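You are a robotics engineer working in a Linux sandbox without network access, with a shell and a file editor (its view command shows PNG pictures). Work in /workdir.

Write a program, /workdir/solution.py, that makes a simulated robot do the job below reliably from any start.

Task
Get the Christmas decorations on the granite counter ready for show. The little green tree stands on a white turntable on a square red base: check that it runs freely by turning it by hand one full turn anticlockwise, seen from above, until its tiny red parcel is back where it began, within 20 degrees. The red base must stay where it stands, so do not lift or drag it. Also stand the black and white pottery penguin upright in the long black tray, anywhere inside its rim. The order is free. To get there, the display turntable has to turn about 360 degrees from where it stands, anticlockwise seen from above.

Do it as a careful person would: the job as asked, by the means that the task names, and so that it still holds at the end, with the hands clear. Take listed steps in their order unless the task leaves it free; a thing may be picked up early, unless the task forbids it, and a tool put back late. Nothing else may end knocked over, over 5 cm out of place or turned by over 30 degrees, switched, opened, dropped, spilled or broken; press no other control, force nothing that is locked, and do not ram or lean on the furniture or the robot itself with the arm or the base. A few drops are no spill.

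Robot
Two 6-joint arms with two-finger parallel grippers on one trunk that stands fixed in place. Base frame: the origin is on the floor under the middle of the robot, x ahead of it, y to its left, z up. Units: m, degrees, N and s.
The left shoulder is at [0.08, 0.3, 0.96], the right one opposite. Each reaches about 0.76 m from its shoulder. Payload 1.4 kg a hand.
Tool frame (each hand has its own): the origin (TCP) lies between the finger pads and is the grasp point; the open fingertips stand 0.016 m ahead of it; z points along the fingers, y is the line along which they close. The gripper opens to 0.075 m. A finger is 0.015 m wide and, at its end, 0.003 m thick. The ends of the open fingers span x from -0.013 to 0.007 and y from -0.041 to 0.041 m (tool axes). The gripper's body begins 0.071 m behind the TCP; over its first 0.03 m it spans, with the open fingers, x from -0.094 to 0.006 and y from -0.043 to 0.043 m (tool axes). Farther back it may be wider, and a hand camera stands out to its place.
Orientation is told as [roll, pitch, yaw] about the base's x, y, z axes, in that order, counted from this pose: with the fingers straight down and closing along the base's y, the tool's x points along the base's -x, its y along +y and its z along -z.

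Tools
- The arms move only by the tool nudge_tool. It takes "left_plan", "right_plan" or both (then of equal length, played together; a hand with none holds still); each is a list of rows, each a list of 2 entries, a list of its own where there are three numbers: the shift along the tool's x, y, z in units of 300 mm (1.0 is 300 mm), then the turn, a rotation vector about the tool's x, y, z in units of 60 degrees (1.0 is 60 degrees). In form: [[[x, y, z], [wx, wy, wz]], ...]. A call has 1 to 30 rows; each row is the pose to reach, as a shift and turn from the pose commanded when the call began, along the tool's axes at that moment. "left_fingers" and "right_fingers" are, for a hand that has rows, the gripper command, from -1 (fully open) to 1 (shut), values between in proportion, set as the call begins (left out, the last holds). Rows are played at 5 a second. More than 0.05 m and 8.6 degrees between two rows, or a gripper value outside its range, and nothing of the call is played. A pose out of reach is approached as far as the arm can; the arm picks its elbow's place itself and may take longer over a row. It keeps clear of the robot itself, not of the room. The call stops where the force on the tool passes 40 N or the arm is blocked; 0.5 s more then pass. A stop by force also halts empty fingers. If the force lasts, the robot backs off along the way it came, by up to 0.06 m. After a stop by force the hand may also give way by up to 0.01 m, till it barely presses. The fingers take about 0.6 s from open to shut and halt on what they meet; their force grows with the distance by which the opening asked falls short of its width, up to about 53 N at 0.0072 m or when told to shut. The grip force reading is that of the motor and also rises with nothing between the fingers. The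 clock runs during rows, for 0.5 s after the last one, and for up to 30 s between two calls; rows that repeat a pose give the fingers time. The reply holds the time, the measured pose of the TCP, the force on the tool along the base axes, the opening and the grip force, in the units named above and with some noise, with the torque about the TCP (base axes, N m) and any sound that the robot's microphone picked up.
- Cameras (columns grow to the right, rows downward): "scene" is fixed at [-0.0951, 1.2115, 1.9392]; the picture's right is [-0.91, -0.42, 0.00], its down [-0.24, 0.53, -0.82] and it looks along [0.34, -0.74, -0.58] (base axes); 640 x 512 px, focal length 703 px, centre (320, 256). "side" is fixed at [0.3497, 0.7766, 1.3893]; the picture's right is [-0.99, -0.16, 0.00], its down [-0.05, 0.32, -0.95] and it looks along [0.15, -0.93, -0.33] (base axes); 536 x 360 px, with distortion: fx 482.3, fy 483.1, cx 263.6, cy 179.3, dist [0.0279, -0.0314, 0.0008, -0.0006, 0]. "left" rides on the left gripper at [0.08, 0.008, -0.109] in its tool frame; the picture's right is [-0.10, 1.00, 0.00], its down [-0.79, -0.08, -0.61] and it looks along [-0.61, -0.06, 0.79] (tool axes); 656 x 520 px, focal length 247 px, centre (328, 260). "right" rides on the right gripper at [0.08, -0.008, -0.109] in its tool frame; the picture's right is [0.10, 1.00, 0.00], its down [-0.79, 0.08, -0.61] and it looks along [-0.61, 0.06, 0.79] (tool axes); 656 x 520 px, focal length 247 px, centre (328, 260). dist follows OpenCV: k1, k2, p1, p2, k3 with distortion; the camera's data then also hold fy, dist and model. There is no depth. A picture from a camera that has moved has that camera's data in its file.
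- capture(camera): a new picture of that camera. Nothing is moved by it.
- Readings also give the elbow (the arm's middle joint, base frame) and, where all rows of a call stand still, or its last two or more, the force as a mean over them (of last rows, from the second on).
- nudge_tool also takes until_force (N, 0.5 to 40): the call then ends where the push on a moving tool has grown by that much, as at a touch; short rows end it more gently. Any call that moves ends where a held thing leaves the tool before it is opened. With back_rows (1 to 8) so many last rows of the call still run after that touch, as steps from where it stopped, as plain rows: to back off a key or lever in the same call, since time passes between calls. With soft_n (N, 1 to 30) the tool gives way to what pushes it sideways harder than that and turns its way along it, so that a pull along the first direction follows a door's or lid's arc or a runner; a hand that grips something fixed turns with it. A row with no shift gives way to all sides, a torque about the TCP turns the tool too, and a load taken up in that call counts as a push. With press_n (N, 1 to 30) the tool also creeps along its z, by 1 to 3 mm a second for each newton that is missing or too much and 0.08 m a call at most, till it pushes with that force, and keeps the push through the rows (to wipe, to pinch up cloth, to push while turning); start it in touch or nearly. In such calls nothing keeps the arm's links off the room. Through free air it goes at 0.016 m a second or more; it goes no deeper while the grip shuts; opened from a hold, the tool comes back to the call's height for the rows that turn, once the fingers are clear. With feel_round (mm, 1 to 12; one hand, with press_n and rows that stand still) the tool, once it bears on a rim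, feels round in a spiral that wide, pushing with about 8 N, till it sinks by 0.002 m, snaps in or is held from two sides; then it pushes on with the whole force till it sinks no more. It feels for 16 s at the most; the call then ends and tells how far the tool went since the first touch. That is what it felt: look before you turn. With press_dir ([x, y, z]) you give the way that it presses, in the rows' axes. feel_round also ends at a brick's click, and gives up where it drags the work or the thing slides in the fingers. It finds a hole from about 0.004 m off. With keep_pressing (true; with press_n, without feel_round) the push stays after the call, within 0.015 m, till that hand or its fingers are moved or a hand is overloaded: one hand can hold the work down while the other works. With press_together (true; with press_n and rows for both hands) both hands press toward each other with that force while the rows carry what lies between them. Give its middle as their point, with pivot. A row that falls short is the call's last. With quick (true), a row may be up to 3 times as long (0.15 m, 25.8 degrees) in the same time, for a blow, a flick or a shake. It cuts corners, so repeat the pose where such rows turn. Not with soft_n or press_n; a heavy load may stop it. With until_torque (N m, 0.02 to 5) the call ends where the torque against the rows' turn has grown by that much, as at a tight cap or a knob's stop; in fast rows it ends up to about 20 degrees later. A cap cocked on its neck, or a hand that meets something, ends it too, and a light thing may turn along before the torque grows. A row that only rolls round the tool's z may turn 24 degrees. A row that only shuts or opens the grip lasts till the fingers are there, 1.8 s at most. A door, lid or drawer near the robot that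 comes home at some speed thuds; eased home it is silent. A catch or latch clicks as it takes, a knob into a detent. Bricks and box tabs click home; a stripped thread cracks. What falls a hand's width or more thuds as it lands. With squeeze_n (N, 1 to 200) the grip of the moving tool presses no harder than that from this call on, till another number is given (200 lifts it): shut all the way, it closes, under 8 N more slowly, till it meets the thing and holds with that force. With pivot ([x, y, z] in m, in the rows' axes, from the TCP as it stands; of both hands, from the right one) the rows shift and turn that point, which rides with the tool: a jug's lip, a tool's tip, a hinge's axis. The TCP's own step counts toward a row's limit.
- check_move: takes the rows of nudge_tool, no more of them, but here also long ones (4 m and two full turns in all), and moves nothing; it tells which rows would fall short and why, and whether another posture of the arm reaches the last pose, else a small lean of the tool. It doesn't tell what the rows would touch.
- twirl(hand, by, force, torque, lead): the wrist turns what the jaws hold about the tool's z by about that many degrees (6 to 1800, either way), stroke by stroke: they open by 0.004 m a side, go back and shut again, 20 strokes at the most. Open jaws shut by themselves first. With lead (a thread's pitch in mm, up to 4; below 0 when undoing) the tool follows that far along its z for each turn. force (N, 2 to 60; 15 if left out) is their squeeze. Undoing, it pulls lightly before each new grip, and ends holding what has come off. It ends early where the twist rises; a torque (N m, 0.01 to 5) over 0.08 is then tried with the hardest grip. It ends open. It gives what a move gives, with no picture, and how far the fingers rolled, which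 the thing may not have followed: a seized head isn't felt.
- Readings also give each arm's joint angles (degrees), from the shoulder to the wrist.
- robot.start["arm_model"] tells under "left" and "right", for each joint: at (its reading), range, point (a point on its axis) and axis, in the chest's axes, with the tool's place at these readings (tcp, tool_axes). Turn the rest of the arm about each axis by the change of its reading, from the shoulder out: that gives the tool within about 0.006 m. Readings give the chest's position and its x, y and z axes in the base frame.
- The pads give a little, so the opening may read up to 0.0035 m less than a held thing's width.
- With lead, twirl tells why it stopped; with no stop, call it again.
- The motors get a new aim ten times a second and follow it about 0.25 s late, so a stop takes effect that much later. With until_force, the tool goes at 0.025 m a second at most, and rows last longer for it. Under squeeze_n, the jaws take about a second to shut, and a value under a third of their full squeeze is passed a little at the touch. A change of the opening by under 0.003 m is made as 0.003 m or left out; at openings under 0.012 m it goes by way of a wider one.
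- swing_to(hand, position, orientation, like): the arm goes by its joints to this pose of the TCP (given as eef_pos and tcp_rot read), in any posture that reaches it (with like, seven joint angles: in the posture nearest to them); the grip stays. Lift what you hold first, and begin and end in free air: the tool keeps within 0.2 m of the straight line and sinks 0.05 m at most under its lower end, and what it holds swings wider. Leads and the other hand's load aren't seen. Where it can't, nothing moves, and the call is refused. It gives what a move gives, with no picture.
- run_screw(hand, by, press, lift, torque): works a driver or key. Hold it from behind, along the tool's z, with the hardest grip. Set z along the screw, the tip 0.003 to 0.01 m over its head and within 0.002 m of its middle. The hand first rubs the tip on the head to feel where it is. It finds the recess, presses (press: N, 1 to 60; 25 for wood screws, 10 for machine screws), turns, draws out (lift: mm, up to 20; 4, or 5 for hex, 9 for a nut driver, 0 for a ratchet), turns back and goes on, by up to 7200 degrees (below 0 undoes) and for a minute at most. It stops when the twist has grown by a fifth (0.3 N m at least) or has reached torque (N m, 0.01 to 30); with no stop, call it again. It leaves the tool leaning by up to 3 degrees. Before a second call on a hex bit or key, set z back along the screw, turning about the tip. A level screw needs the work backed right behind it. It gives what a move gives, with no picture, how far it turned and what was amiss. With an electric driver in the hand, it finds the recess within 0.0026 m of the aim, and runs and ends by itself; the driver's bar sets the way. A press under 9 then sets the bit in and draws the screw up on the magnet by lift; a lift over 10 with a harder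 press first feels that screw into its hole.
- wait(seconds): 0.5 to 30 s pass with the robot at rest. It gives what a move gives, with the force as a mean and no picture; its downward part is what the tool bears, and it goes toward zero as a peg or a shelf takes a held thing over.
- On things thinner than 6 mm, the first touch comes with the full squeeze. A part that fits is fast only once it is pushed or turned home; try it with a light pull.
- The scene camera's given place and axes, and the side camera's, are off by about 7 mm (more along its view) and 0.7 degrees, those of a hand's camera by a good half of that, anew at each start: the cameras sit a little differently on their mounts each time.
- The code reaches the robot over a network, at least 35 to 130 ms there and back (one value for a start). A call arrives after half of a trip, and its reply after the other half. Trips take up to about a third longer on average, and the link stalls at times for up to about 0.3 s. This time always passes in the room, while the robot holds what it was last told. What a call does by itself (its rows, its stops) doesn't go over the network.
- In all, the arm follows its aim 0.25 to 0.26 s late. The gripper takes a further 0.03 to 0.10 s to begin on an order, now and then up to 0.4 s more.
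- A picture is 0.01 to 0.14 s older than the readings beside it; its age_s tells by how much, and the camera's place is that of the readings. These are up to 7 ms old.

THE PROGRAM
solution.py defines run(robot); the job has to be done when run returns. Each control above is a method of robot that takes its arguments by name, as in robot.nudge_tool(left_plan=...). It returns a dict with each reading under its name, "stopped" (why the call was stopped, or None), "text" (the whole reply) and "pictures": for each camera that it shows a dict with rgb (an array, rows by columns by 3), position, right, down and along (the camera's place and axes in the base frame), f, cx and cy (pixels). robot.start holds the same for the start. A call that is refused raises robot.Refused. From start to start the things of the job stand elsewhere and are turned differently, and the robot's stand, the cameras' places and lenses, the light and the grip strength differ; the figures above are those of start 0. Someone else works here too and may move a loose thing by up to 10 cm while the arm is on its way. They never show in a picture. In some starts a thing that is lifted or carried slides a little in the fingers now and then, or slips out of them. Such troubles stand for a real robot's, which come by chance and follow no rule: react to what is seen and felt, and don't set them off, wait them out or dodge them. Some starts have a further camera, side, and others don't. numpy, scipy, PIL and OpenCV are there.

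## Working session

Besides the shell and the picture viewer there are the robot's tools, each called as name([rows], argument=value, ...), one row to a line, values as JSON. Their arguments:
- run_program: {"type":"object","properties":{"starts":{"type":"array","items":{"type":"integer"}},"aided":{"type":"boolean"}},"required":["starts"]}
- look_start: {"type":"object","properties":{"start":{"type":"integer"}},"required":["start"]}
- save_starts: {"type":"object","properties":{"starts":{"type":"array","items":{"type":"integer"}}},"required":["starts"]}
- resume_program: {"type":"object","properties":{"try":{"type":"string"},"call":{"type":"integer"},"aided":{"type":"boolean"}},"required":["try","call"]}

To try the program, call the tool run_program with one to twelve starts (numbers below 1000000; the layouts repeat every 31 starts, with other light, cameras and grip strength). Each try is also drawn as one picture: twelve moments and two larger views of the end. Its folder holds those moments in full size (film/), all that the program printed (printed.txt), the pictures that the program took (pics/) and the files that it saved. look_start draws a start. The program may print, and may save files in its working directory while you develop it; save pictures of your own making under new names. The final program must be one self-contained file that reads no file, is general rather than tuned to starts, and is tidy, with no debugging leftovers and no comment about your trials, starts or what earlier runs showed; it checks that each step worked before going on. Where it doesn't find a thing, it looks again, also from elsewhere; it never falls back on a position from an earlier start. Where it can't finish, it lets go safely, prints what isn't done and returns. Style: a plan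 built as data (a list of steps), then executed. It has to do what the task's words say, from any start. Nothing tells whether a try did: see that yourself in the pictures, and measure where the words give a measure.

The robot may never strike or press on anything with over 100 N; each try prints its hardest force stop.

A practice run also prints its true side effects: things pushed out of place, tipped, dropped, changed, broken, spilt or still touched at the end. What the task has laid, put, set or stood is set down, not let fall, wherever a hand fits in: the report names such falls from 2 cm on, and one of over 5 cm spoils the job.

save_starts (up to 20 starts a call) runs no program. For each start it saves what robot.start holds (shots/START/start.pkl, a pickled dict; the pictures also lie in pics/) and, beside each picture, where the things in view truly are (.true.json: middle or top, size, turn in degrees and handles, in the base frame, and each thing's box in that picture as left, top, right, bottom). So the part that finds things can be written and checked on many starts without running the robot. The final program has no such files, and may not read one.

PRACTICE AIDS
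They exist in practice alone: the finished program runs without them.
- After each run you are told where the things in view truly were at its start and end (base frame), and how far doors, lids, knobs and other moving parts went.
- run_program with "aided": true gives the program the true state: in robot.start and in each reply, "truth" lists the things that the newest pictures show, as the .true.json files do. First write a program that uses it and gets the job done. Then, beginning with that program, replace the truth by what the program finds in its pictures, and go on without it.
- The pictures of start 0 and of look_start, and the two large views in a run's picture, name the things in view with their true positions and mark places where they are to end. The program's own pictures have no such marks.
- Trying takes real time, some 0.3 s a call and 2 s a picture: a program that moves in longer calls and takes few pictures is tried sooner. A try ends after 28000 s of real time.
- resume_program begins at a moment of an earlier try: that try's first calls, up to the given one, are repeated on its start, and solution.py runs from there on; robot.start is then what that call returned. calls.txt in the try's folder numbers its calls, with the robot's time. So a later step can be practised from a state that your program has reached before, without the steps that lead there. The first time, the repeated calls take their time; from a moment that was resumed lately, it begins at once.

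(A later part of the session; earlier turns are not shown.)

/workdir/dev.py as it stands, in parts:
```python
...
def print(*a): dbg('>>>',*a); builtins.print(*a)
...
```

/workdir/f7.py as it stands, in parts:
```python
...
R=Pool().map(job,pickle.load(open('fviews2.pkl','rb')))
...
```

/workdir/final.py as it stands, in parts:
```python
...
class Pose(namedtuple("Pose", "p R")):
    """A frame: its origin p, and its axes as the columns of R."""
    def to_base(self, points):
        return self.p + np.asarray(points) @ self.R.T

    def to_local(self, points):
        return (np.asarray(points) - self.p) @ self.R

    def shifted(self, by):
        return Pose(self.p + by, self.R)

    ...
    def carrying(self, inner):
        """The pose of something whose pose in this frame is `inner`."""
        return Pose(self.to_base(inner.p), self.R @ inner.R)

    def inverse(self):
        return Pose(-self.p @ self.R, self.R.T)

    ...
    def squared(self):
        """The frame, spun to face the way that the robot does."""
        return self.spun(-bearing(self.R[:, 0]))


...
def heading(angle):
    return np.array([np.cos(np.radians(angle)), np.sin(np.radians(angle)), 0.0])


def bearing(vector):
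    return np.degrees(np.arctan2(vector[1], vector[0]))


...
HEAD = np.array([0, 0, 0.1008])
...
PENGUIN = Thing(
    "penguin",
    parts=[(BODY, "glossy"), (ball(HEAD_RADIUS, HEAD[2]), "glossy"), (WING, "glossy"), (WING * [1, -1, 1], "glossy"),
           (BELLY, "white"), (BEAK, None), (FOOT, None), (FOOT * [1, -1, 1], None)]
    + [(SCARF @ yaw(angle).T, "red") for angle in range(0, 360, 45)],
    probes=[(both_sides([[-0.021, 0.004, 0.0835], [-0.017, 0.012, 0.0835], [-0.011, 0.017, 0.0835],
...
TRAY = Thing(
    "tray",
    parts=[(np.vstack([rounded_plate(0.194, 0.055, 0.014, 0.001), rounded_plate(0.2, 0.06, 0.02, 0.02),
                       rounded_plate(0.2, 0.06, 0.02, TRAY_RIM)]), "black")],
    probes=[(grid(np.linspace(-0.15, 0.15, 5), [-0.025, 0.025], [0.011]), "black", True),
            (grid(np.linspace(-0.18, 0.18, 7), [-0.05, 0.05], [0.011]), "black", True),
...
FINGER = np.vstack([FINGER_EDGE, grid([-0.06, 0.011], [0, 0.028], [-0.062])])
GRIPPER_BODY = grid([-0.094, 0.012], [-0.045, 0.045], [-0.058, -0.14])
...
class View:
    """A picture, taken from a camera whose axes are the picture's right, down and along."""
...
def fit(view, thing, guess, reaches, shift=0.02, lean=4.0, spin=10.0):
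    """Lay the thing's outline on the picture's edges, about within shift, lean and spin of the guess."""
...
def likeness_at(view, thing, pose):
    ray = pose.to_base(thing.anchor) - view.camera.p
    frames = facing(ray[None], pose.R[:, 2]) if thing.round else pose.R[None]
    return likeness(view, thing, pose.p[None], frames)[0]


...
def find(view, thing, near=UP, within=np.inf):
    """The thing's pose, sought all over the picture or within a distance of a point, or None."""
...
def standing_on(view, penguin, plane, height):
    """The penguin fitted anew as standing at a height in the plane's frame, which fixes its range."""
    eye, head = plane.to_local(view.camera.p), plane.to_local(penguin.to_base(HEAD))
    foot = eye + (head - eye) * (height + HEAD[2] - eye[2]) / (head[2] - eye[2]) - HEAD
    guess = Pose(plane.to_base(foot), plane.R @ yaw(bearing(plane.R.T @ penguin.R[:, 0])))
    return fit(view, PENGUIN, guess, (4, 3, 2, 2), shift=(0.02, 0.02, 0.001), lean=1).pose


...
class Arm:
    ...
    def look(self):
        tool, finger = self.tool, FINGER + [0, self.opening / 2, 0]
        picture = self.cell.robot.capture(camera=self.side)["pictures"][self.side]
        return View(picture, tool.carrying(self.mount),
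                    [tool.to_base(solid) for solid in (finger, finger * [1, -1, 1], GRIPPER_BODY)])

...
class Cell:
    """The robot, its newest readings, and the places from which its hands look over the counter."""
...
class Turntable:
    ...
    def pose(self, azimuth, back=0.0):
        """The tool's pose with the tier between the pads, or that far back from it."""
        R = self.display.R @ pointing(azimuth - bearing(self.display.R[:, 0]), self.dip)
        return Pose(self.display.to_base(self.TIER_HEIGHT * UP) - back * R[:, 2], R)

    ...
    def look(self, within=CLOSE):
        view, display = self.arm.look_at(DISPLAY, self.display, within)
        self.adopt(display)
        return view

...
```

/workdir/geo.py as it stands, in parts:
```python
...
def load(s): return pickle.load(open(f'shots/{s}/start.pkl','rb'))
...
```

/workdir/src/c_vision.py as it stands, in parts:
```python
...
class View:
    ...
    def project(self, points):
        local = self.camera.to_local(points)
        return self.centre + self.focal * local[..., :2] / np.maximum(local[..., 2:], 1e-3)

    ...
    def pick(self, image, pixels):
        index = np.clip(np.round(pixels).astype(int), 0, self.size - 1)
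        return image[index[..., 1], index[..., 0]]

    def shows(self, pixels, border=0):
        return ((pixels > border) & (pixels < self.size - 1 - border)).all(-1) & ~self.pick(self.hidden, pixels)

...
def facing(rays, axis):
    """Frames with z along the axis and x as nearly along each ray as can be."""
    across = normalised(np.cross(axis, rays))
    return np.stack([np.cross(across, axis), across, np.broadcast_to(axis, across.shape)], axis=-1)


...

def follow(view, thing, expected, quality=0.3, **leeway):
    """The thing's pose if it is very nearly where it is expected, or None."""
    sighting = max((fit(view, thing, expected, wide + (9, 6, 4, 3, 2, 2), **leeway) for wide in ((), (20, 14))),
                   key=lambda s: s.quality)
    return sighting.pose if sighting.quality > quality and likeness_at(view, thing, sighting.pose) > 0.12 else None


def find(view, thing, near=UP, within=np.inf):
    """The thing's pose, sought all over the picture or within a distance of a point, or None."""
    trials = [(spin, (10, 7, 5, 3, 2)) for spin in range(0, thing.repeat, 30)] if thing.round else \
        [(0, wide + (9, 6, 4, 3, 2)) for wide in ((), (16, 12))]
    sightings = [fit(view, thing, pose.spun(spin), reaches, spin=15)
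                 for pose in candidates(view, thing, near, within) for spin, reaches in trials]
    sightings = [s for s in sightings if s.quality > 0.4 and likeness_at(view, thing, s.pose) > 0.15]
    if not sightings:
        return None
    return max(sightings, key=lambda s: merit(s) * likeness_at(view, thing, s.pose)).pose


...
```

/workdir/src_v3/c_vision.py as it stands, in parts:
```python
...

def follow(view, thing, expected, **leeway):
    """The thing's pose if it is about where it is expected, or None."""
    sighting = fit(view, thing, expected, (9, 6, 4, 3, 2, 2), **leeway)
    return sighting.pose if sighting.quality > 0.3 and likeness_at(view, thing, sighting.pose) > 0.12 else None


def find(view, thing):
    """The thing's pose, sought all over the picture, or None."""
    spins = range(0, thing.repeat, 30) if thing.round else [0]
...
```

View /workdir/runs/096_start270/film.png

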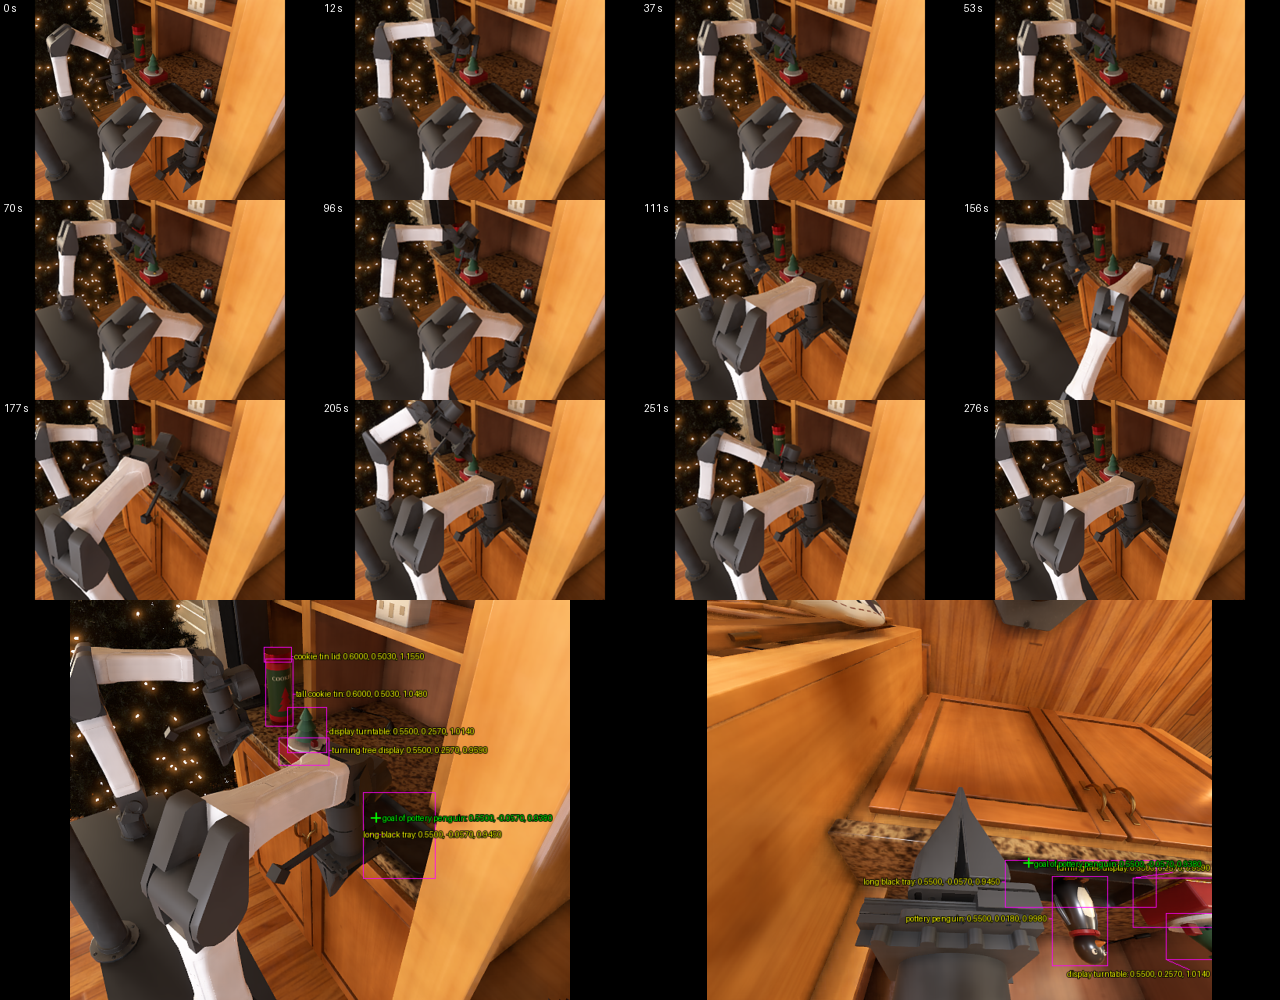

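```bash
cd /workdir; cp -r src src_v15; ls runs/096_start270 runs/096_start270/pics | head -60; cat runs/096_start270/calls.txt | sed -n 52,94p | tr '\n' ';'
```

```text
runs/096_start270:
calls.txt
film
film.png
pics
printed.txt
solution.py

runs/096_start270/pics:
000_left.json
000_left.png
000_right.json
000_right.png
000_scene.json
000_scene.png
000_side.json
000_side.png
004_left.json
004_left.png
006_left.json
006_left.png
009_left.json
009_left.png
011_left.json
011_left.png
014_left.json
014_left.png
016_left.json
016_left.png
020_left.json
020_left.png
023_left.json
023_left.png
025_left.json
025_left.png
029_left.json
029_left.png
032_left.json
032_left.png
034_left.json
034_left.png
038_left.json
038_left.png
041_left.json
041_left.png
043_left.json
043_left.png
047_left.json
047_left.png
050_left.json
050_left.png
052_left.json
052_left.png
056_left.json
056_left.png
064_right.json
064_right.png
067_right.json
067_right.png
070_right.json
52 133.4 s capture;53 146.9 s nudge_tool;54 146.9 s capture;55 152.1 s nudge_tool;56 152.1 s capture;57 155.6 s nudge_tool;58 155.7 s capture;59 159.8 s nudge_tool;60 159.9 s capture;61 166.6 s nudge_tool;62 171.5 s nudge_tool;63 173.6 s nudge_tool;64 176.6 s nudge_tool;65 176.7 s capture;66 194.3 s nudge_tool;67 200.7 s nudge_tool;68 204.5 s nudge_tool;69 204.6 s capture;70 220.5 s nudge_tool;71 220.5 s capture;72 226.1 s nudge_tool;73 226.2 s capture;74 230.3 s nudge_tool;75 230.4 s capture;76 235.2 s nudge_tool;77 235.3 s capture;78 238.5 s nudge_tool;79 238.6 s capture;80 242.5 s nudge_tool;81 242.5 s capture;82 247.6 s nudge_tool;83 247.6 s capture;84 251.4 s nudge_tool;85 253.2 s nudge_tool;86 254.9 s nudge_tool;87 256.7 s nudge_tool;88 258.5 s nudge_tool;89 258.5 s capture;90 260.7 s nudge_tool;91 264.7 s nudge_tool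;92 268.5 s nudge_tool;93 268.6 s capture;94 275.6 s nudge_tool;
```

```bash
cd /workdir; cat > m2.py <<'E'
import sys,glob,json,cv2
exec(open('final.py').read())
np.set_printoptions(precision=3,suppress=True)
for d in sys.argv[1:]:
    print(d)
    for f in sorted(glob.glob(f'runs/{d}/pics/*_left.json')+glob.glob(f'runs/{d}/pics/*_right.json')):
        j=json.load(open(f))
        if f.split('/')[-1].startswith('000') or j['position'][0]>0.40 or j['position'][2]<1.1: continue
        j['rgb']=cv2.imread(f[:-4]+'png')[...,::-1]
        v=View(j,Pose(np.array(j['position']),Rotation.from_matrix(np.array([j[k] for k in('right','down','along')]).T).as_matrix()))
        t=find(v,TRAY); p=t and find(v,PENGUIN)
        if p: print('  ',f.split('/')[-1][:-5],t.squared().to_local(standing_on(v,p,t.squared(),0).p))
E
OMP_NUM_THREADS=1 python m2.py 096_start268 096_start269 096_start270
```

```text
096_start268
   004_left [ 0.145  0.071 -0.001]
   066_right [ 0.138  0.083 -0.   ]
   069_right [ 0.14   0.083 -0.001]
   081_right [0.177 0.163 0.   ]
   084_right [0.178 0.162 0.   ]
   113_right [0.007 0.107 0.001]
096_start269
   004_left [ 0.135  0.03  -0.001]
   006_left [-0.142 -0.74   0.   ]
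   072_right [ 0.129  0.036 -0.   ]
   075_right [ 0.129  0.035 -0.   ]
   087_right [0.192 0.035 0.   ]
   090_right [0.193 0.034 0.   ]
   117_right [ 0.011 -0.009 -0.   ]
096_start270
   004_left [ 0.122  0.008 -0.   ]
   064_right [ 0.128  0.011 -0.001]
   067_right [ 0.123  0.008 -0.001]
   084_right [ 0.128  0.011 -0.001]
   089_left [ 0.122  0.007 -0.001]
   118_left [0.003 0.072 0.001]
```

```bash
cd /workdir; ls runs/096_start270/pics | grep "07[0-9]_right.png"; python - <<'E'
import cv2,glob,numpy as np
fs=sorted(glob.glob('/workdir/runs/096_start270/pics/07*_right.png'))[-3:]
cv2.imwrite('/workdir/pics/q1.png',np.hstack([cv2.rotate(cv2.imread(f),cv2.ROTATE_180) for f in fs])); print(fs)
E
```

```text
070_right.png
072_right.png
075_right.png
077_right.png
['/workdir/runs/096_start270/pics/072_right.png', '/workdir/runs/096_start270/pics/075_right.png', '/workdir/runs/096_start270/pics/077_right.png']
```

View /workdir/pics/q1.png

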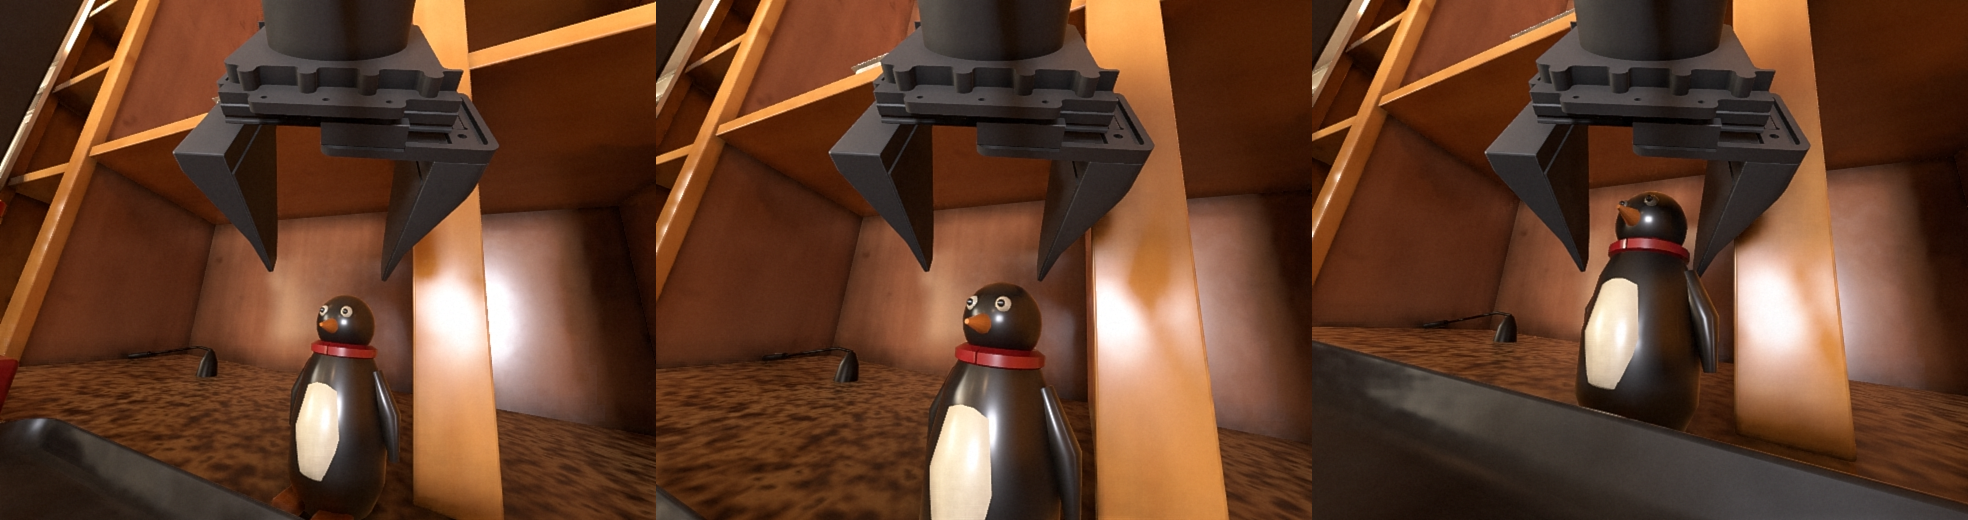

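```bash
cd /workdir; cat > m3.py <<'E'
import sys,glob,json,cv2
exec(open('final.py').read())
np.set_printoptions(precision=4,suppress=True)
def load(f):
    j=json.load(open(f+'.json')); j['rgb']=cv2.imread(f+'.png')[...,::-1]
    cam=Pose(np.array(j['position']),Rotation.from_matrix(np.array([j[k] for k in('right','down','along')]).T).as_matrix())
    s=1 if 'left' in f else -1
    m=Pose(np.array([0.08,s*0.008,-0.109]),Rotation.from_matrix(np.array([[-.1*s,1,0],[-.79,-.08*s,-.61],[-.61,-.06*s,.79]]).T).as_matrix())
    tool=cam.carrying(m.inverse()); finger=FINGER+[0,.0375,0]
    v=View(j,cam,[tool.to_base(x) for x in (finger,finger*[1,-1,1],GRIPPER_BODY)]); v.tool=tool
    return v
d='runs/096_start270/pics/'
exp=None; ims=[]
for n in ('070','072','075','077'):
    v=load(d+n+'_right')
    p=find(v,PENGUIN)
    print(n,'tool',v.tool.p,'find',p and (p.p,round(bearing(p.R[:,0])),fit(v,PENGUIN,p,(2,)).quality,likeness_at(v,PENGUIN,p),1000*v.tool.to_local(p.to_base(HEAD))))
    if exp is not None:
        for wide in ((),(20,14)):
            s=fit(v,PENGUIN,exp,wide+(9,6,4,3,2,2)); print('   follow',s.pose.p,round(s.quality,2),round(likeness_at(v,PENGUIN,s.pose),2),'moved',1000*(s.pose.to_base([0,0,.0835])-exp.to_base([0,0,.0835])))
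    exp=p or exp
E
python m3.py
```

```text
070 tool [ 0.5658 -0.0598  1.1096] find (array([ 0.6823, -0.0341,  0.9672]), 171, np.float64(0.919431279620853), np.float64(0.3362125421173315), array([  1.56  , -17.5277, 118.9163]))
072 tool [ 0.6154 -0.0479  1.0912] find (array([ 0.6792, -0.0365,  0.9649]), 171, np.float64(0.9139784946236559), np.float64(0.35216125224769085), array([  6.5601, -13.1089,  62.2146]))
   follow [ 0.6793 -0.0365  0.9649] 0.91 0.35 moved [-3.0959 -2.0504 -2.351 ]
   follow [ 0.6793 -0.0365  0.9649] 0.91 0.35 moved [-3.0956 -2.0501 -2.3509]
075 tool [ 0.6609 -0.0345  1.0911] find (array([ 0.68  , -0.0364,  0.9621]), 171, np.float64(0.84), np.float64(0.44827324779241867), array([ 24.1048, -11.8578,  17.1147]))
   follow [ 0.6802 -0.0364  0.9622] 0.82 0.45 moved [-0.5456 -0.4863 -2.8107]
   follow [ 0.6802 -0.0364  0.9622] 0.83 0.45 moved [-0.538  -0.4847 -2.8166]
077 tool [ 0.6637 -0.0404  1.0398] find None
   follow [ 0.6767 -0.0366  0.9637] 0.68 0.0 moved [-2.704  -0.5251  1.6321]
   follow [ 0.6772 -0.0364  0.9639] 0.68 0.0 moved [-3.1011 -0.5659  1.756 ]
```

```bash
cd /workdir; cat >> m3.py <<'E'
fr=facing((s.pose.to_base(PENGUIN.anchor)-v.camera.p)[None],s.pose.R[:,2])[0]
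im=v.rgb.astype(np.uint8)[...,::-1].copy()
for p,c,w in PENGUIN.probes:
    px=v.project(s.pose.p+p@fr.T); print(c,w,np.round(v.pick(v.colours[c],px),2),v.shows(px).astype(int))
    for q in px: cv2.circle(im,tuple(int(x) for x in q),1,(0,255,0) if w else (255,255,0),-1)
ims=[cv2.resize(cv2.rotate(x,cv2.ROTATE_180)[160:440,220:460],None,fx=3,fy=3) for x in (im,(np.dstack([v.colours['pied'],v.colours['pied'],v.colours['red']])*255).astype(np.uint8))]
cv2.imwrite('pics/q1.png',np.hstack(ims))
E
python m3.py | tail -6
```

```text
red True [1.   0.38 1.   1.   1.   1.   1.   1.  ] [1 1 1 1 1 1 1 1]
red False [0. 0. 0. 0.] [1 1 1 1]
red False [0. 0. 0. 0.] [1 1 1 1]
pied True [0. 0. 0. 0.] [1 1 1 1]
pied True [0. 0. 0. 1. 1. 1. 1. 1. 1.] [1 1 1 1 1 1 1 1 1]
pied False [0.   0.   0.   0.   0.   0.   0.   0.   0.   0.94 0.   0.  ] [0 1 1 1 1 1 0 1 1 0 1 1]
```

View /workdir/pics/q1.png

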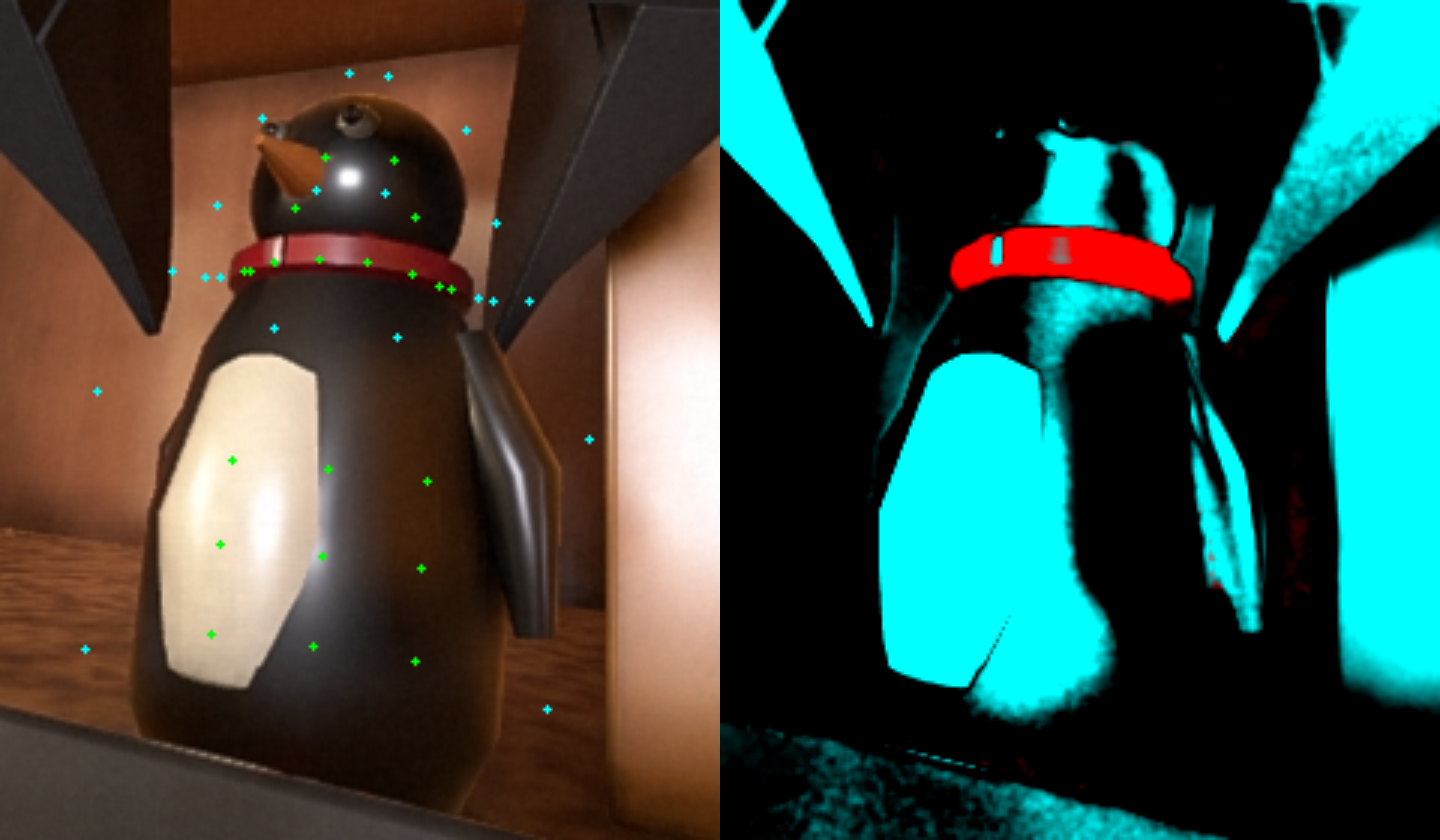

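```bash
cd /workdir; cat > m4.py <<'E'
import pickle,cv2,glob,sys,numpy as np
from multiprocessing import Pool
exec(open('final.py').read())
def one(d):
    out=[]; rng=np.random.default_rng(0)
    try:
        class R: start=pickle.load(open(d+'/start.pkl','rb'))
        cell=Cell(R); LOG=pickle.load(open(d+'/log.pkl','rb'))
    except Exception as e: return out
    last=None
    for step,side,r,n in LOG:
        st=step.split('/')[0]
        if st not in('approach','reach_head'): continue
        cell.readings=r
        class B:
            def capture(s,camera): return r
        cell.robot=B(); v=getattr(cell,side).look()
        p=find(v,PENGUIN)
        if p is None: continue
        s=fit(v,PENGUIN,p,(2,)); out.append((0,s.quality,likeness_at(v,PENGUIN,p),0,s.length))
        for k in range(6):
            e=p.shifted(rng.uniform(.03,.1)*heading(rng.uniform(0,360)))
            s=max((fit(v,PENGUIN,e,w+(9,6,4,3,2,2)) for w in((),(20,14))),key=lambda s:s.quality)
            m=[0,0,.0835]
            if np.linalg.norm(s.pose.to_base(m)-p.to_base(m))>.012: out.append((1,s.quality,likeness_at(v,PENGUIN,s.pose),np.linalg.norm(s.pose.to_base(m)-e.to_base(m)),s.length))
    return out
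if __name__=='__main__':
    ds=sorted(glob.glob('runs/073_*')+glob.glob('runs/08[2-9]_*'))
    with Pool(2) as p: a=np.array(sum(p.map(one,ds),[]))
    np.set_printoptions(precision=2,suppress=True,linewidth=170)
    t,f=a[a[:,0]==0],a[a[:,0]==1]
    print('true',len(t),'q',np.percentile(t[:,1],[0,5,25,50]),'l',np.percentile(t[:,2],[0,5,25,50]),'len',np.percentile(t[:,4],[0,5,25,50]))
    print('false',len(f),'q',np.percentile(f[:,1],[50,90,99,100]),'accepted now',((f[:,1]>.3)&(f[:,2]>.12)&(f[:,3]<.025)).sum())
    print(f[np.argsort(-f[:,1])[:14]])
E
time OMP_NUM_THREADS=1 python m4.py
```

```text
true 204 q [0.41 0.58 0.75 0.83] l [0.16 0.33 0.44 0.55] len [27.11 31.56 41.44 46.6 ]
false 1076 q [0.16 0.3  0.49 0.55] accepted now 11
[[ 1.    0.55  0.24  0.02 42.  ]
 [ 1.    0.54  0.2   0.03 42.04]
 [ 1.    0.53  0.38  0.06 63.19]
 [ 1.    0.53  0.26  0.05 43.02]
 [ 1.    0.53  0.36  0.05 60.58]
 [ 1.    0.53  0.51  0.07 51.61]
 [ 1.    0.52  0.14  0.04 38.86]
 [ 1.    0.52  0.16  0.05 52.29]
 [ 1.    0.51  0.18  0.04 53.52]
 [ 1.    0.51  0.18  0.02 43.47]
 [ 1.    0.5   0.    0.02 41.3 ]
 [ 1.    0.48  0.26  0.03 29.51]
 [ 1.    0.48  0.09  0.03 42.76]
 [ 1.    0.47  0.03  0.03 42.22]]
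real	6m47.605s
user	12m54.720s
sys	0m1.678s
```

```bash
cd /workdir; grep -n "follow(" src/*.py; python - <<'E'
s=open('src/c_vision.py').read()
old=s[s.index('def follow('):s.index('def find(')]
new='''def follow(view, thing, expected, **leeway):
    """The thing's pose if it is very nearly where it is expected, or None; a doubtful outline needs the right colours."""
    pose, quality, _ = max((fit(view, thing, expected, wide + (9, 6, 4, 3, 2, 2), **leeway) for wide in ((), (20, 14))),
                           key=lambda s: s.quality)
    return pose if quality > 0.6 or (quality > 0.3 and likeness_at(view, thing, pose) > 0.12) else None


'''
if 'doubtful' not in old: open('src/c_vision.py','w').write(s.replace(old,new))
E
sh mk.sh; sed -n '/^def follow/,/^def find/p' final.py; diff -r src_v15 src | head -30; tail -5 solution.py | cut -c1-100; ls runs | tail -2
```

```text
src/c_vision.py:223:def follow(view, thing, expected, quality=0.3, **leeway):
src/d_arm.py:132:        pose = follow(view, thing, expected) if within <= CLOSE else None
src/f_penguin.py:268:        self.penguin = follow(self.arm.look(), PENGUIN, expected, shift=(0.003, 0.003, 0.006), lean=2) or expected
def follow(view, thing, expected, **leeway):
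    """The thing's pose if it is very nearly where it is expected, or None; a doubtful outline needs the right colours."""
    pose, quality, _ = max((fit(view, thing, expected, wide + (9, 6, 4, 3, 2, 2), **leeway) for wide in ((), (20, 14))),
                           key=lambda s: s.quality)
    return pose if quality > 0.6 or (quality > 0.3 and likeness_at(view, thing, pose) > 0.12) else None


def find(view, thing, near=UP, within=np.inf):
diff -r src_v15/c_vision.py src/c_vision.py
223,227c223,227
< def follow(view, thing, expected, quality=0.3, **leeway):
<     """The thing's pose if it is very nearly where it is expected, or None."""
<     sighting = max((fit(view, thing, expected, wide + (9, 6, 4, 3, 2, 2), **leeway) for wide in ((), (20, 14))),
<                    key=lambda s: s.quality)
<     return sighting.pose if sighting.quality > quality and likeness_at(view, thing, sighting.pose) > 0.12 else None
---
> def follow(view, thing, expected, **leeway):
>     """The thing's pose if it is very nearly where it is expected, or None; a doubtful outline needs the right colours."""
>     pose, quality, _ = max((fit(view, thing, expected, wide + (9, 6, 4, 3, 2, 2), **leeway) for wide in ((), (20, 14))),
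>                            key=lambda s: s.quality)
>     return pose if quality > 0.6 or (quality > 0.3 and likeness_at(view, thing, pose) > 0.12) else None
    try: _flift(self)
    finally:
        p=self.arm.tool.carrying(self.in_hand); T=_TRUTH.get('pottery penguin',{})
        dbg(f"    HANG dip {np.degrees(np.arctan2(-self.in_hand.R[2, 2], -self.in_hand.R[0, 2])):.0f
_logflift.__name__='lift'; FallenPenguin.lift=_logflift
096_start275
096_start276
```

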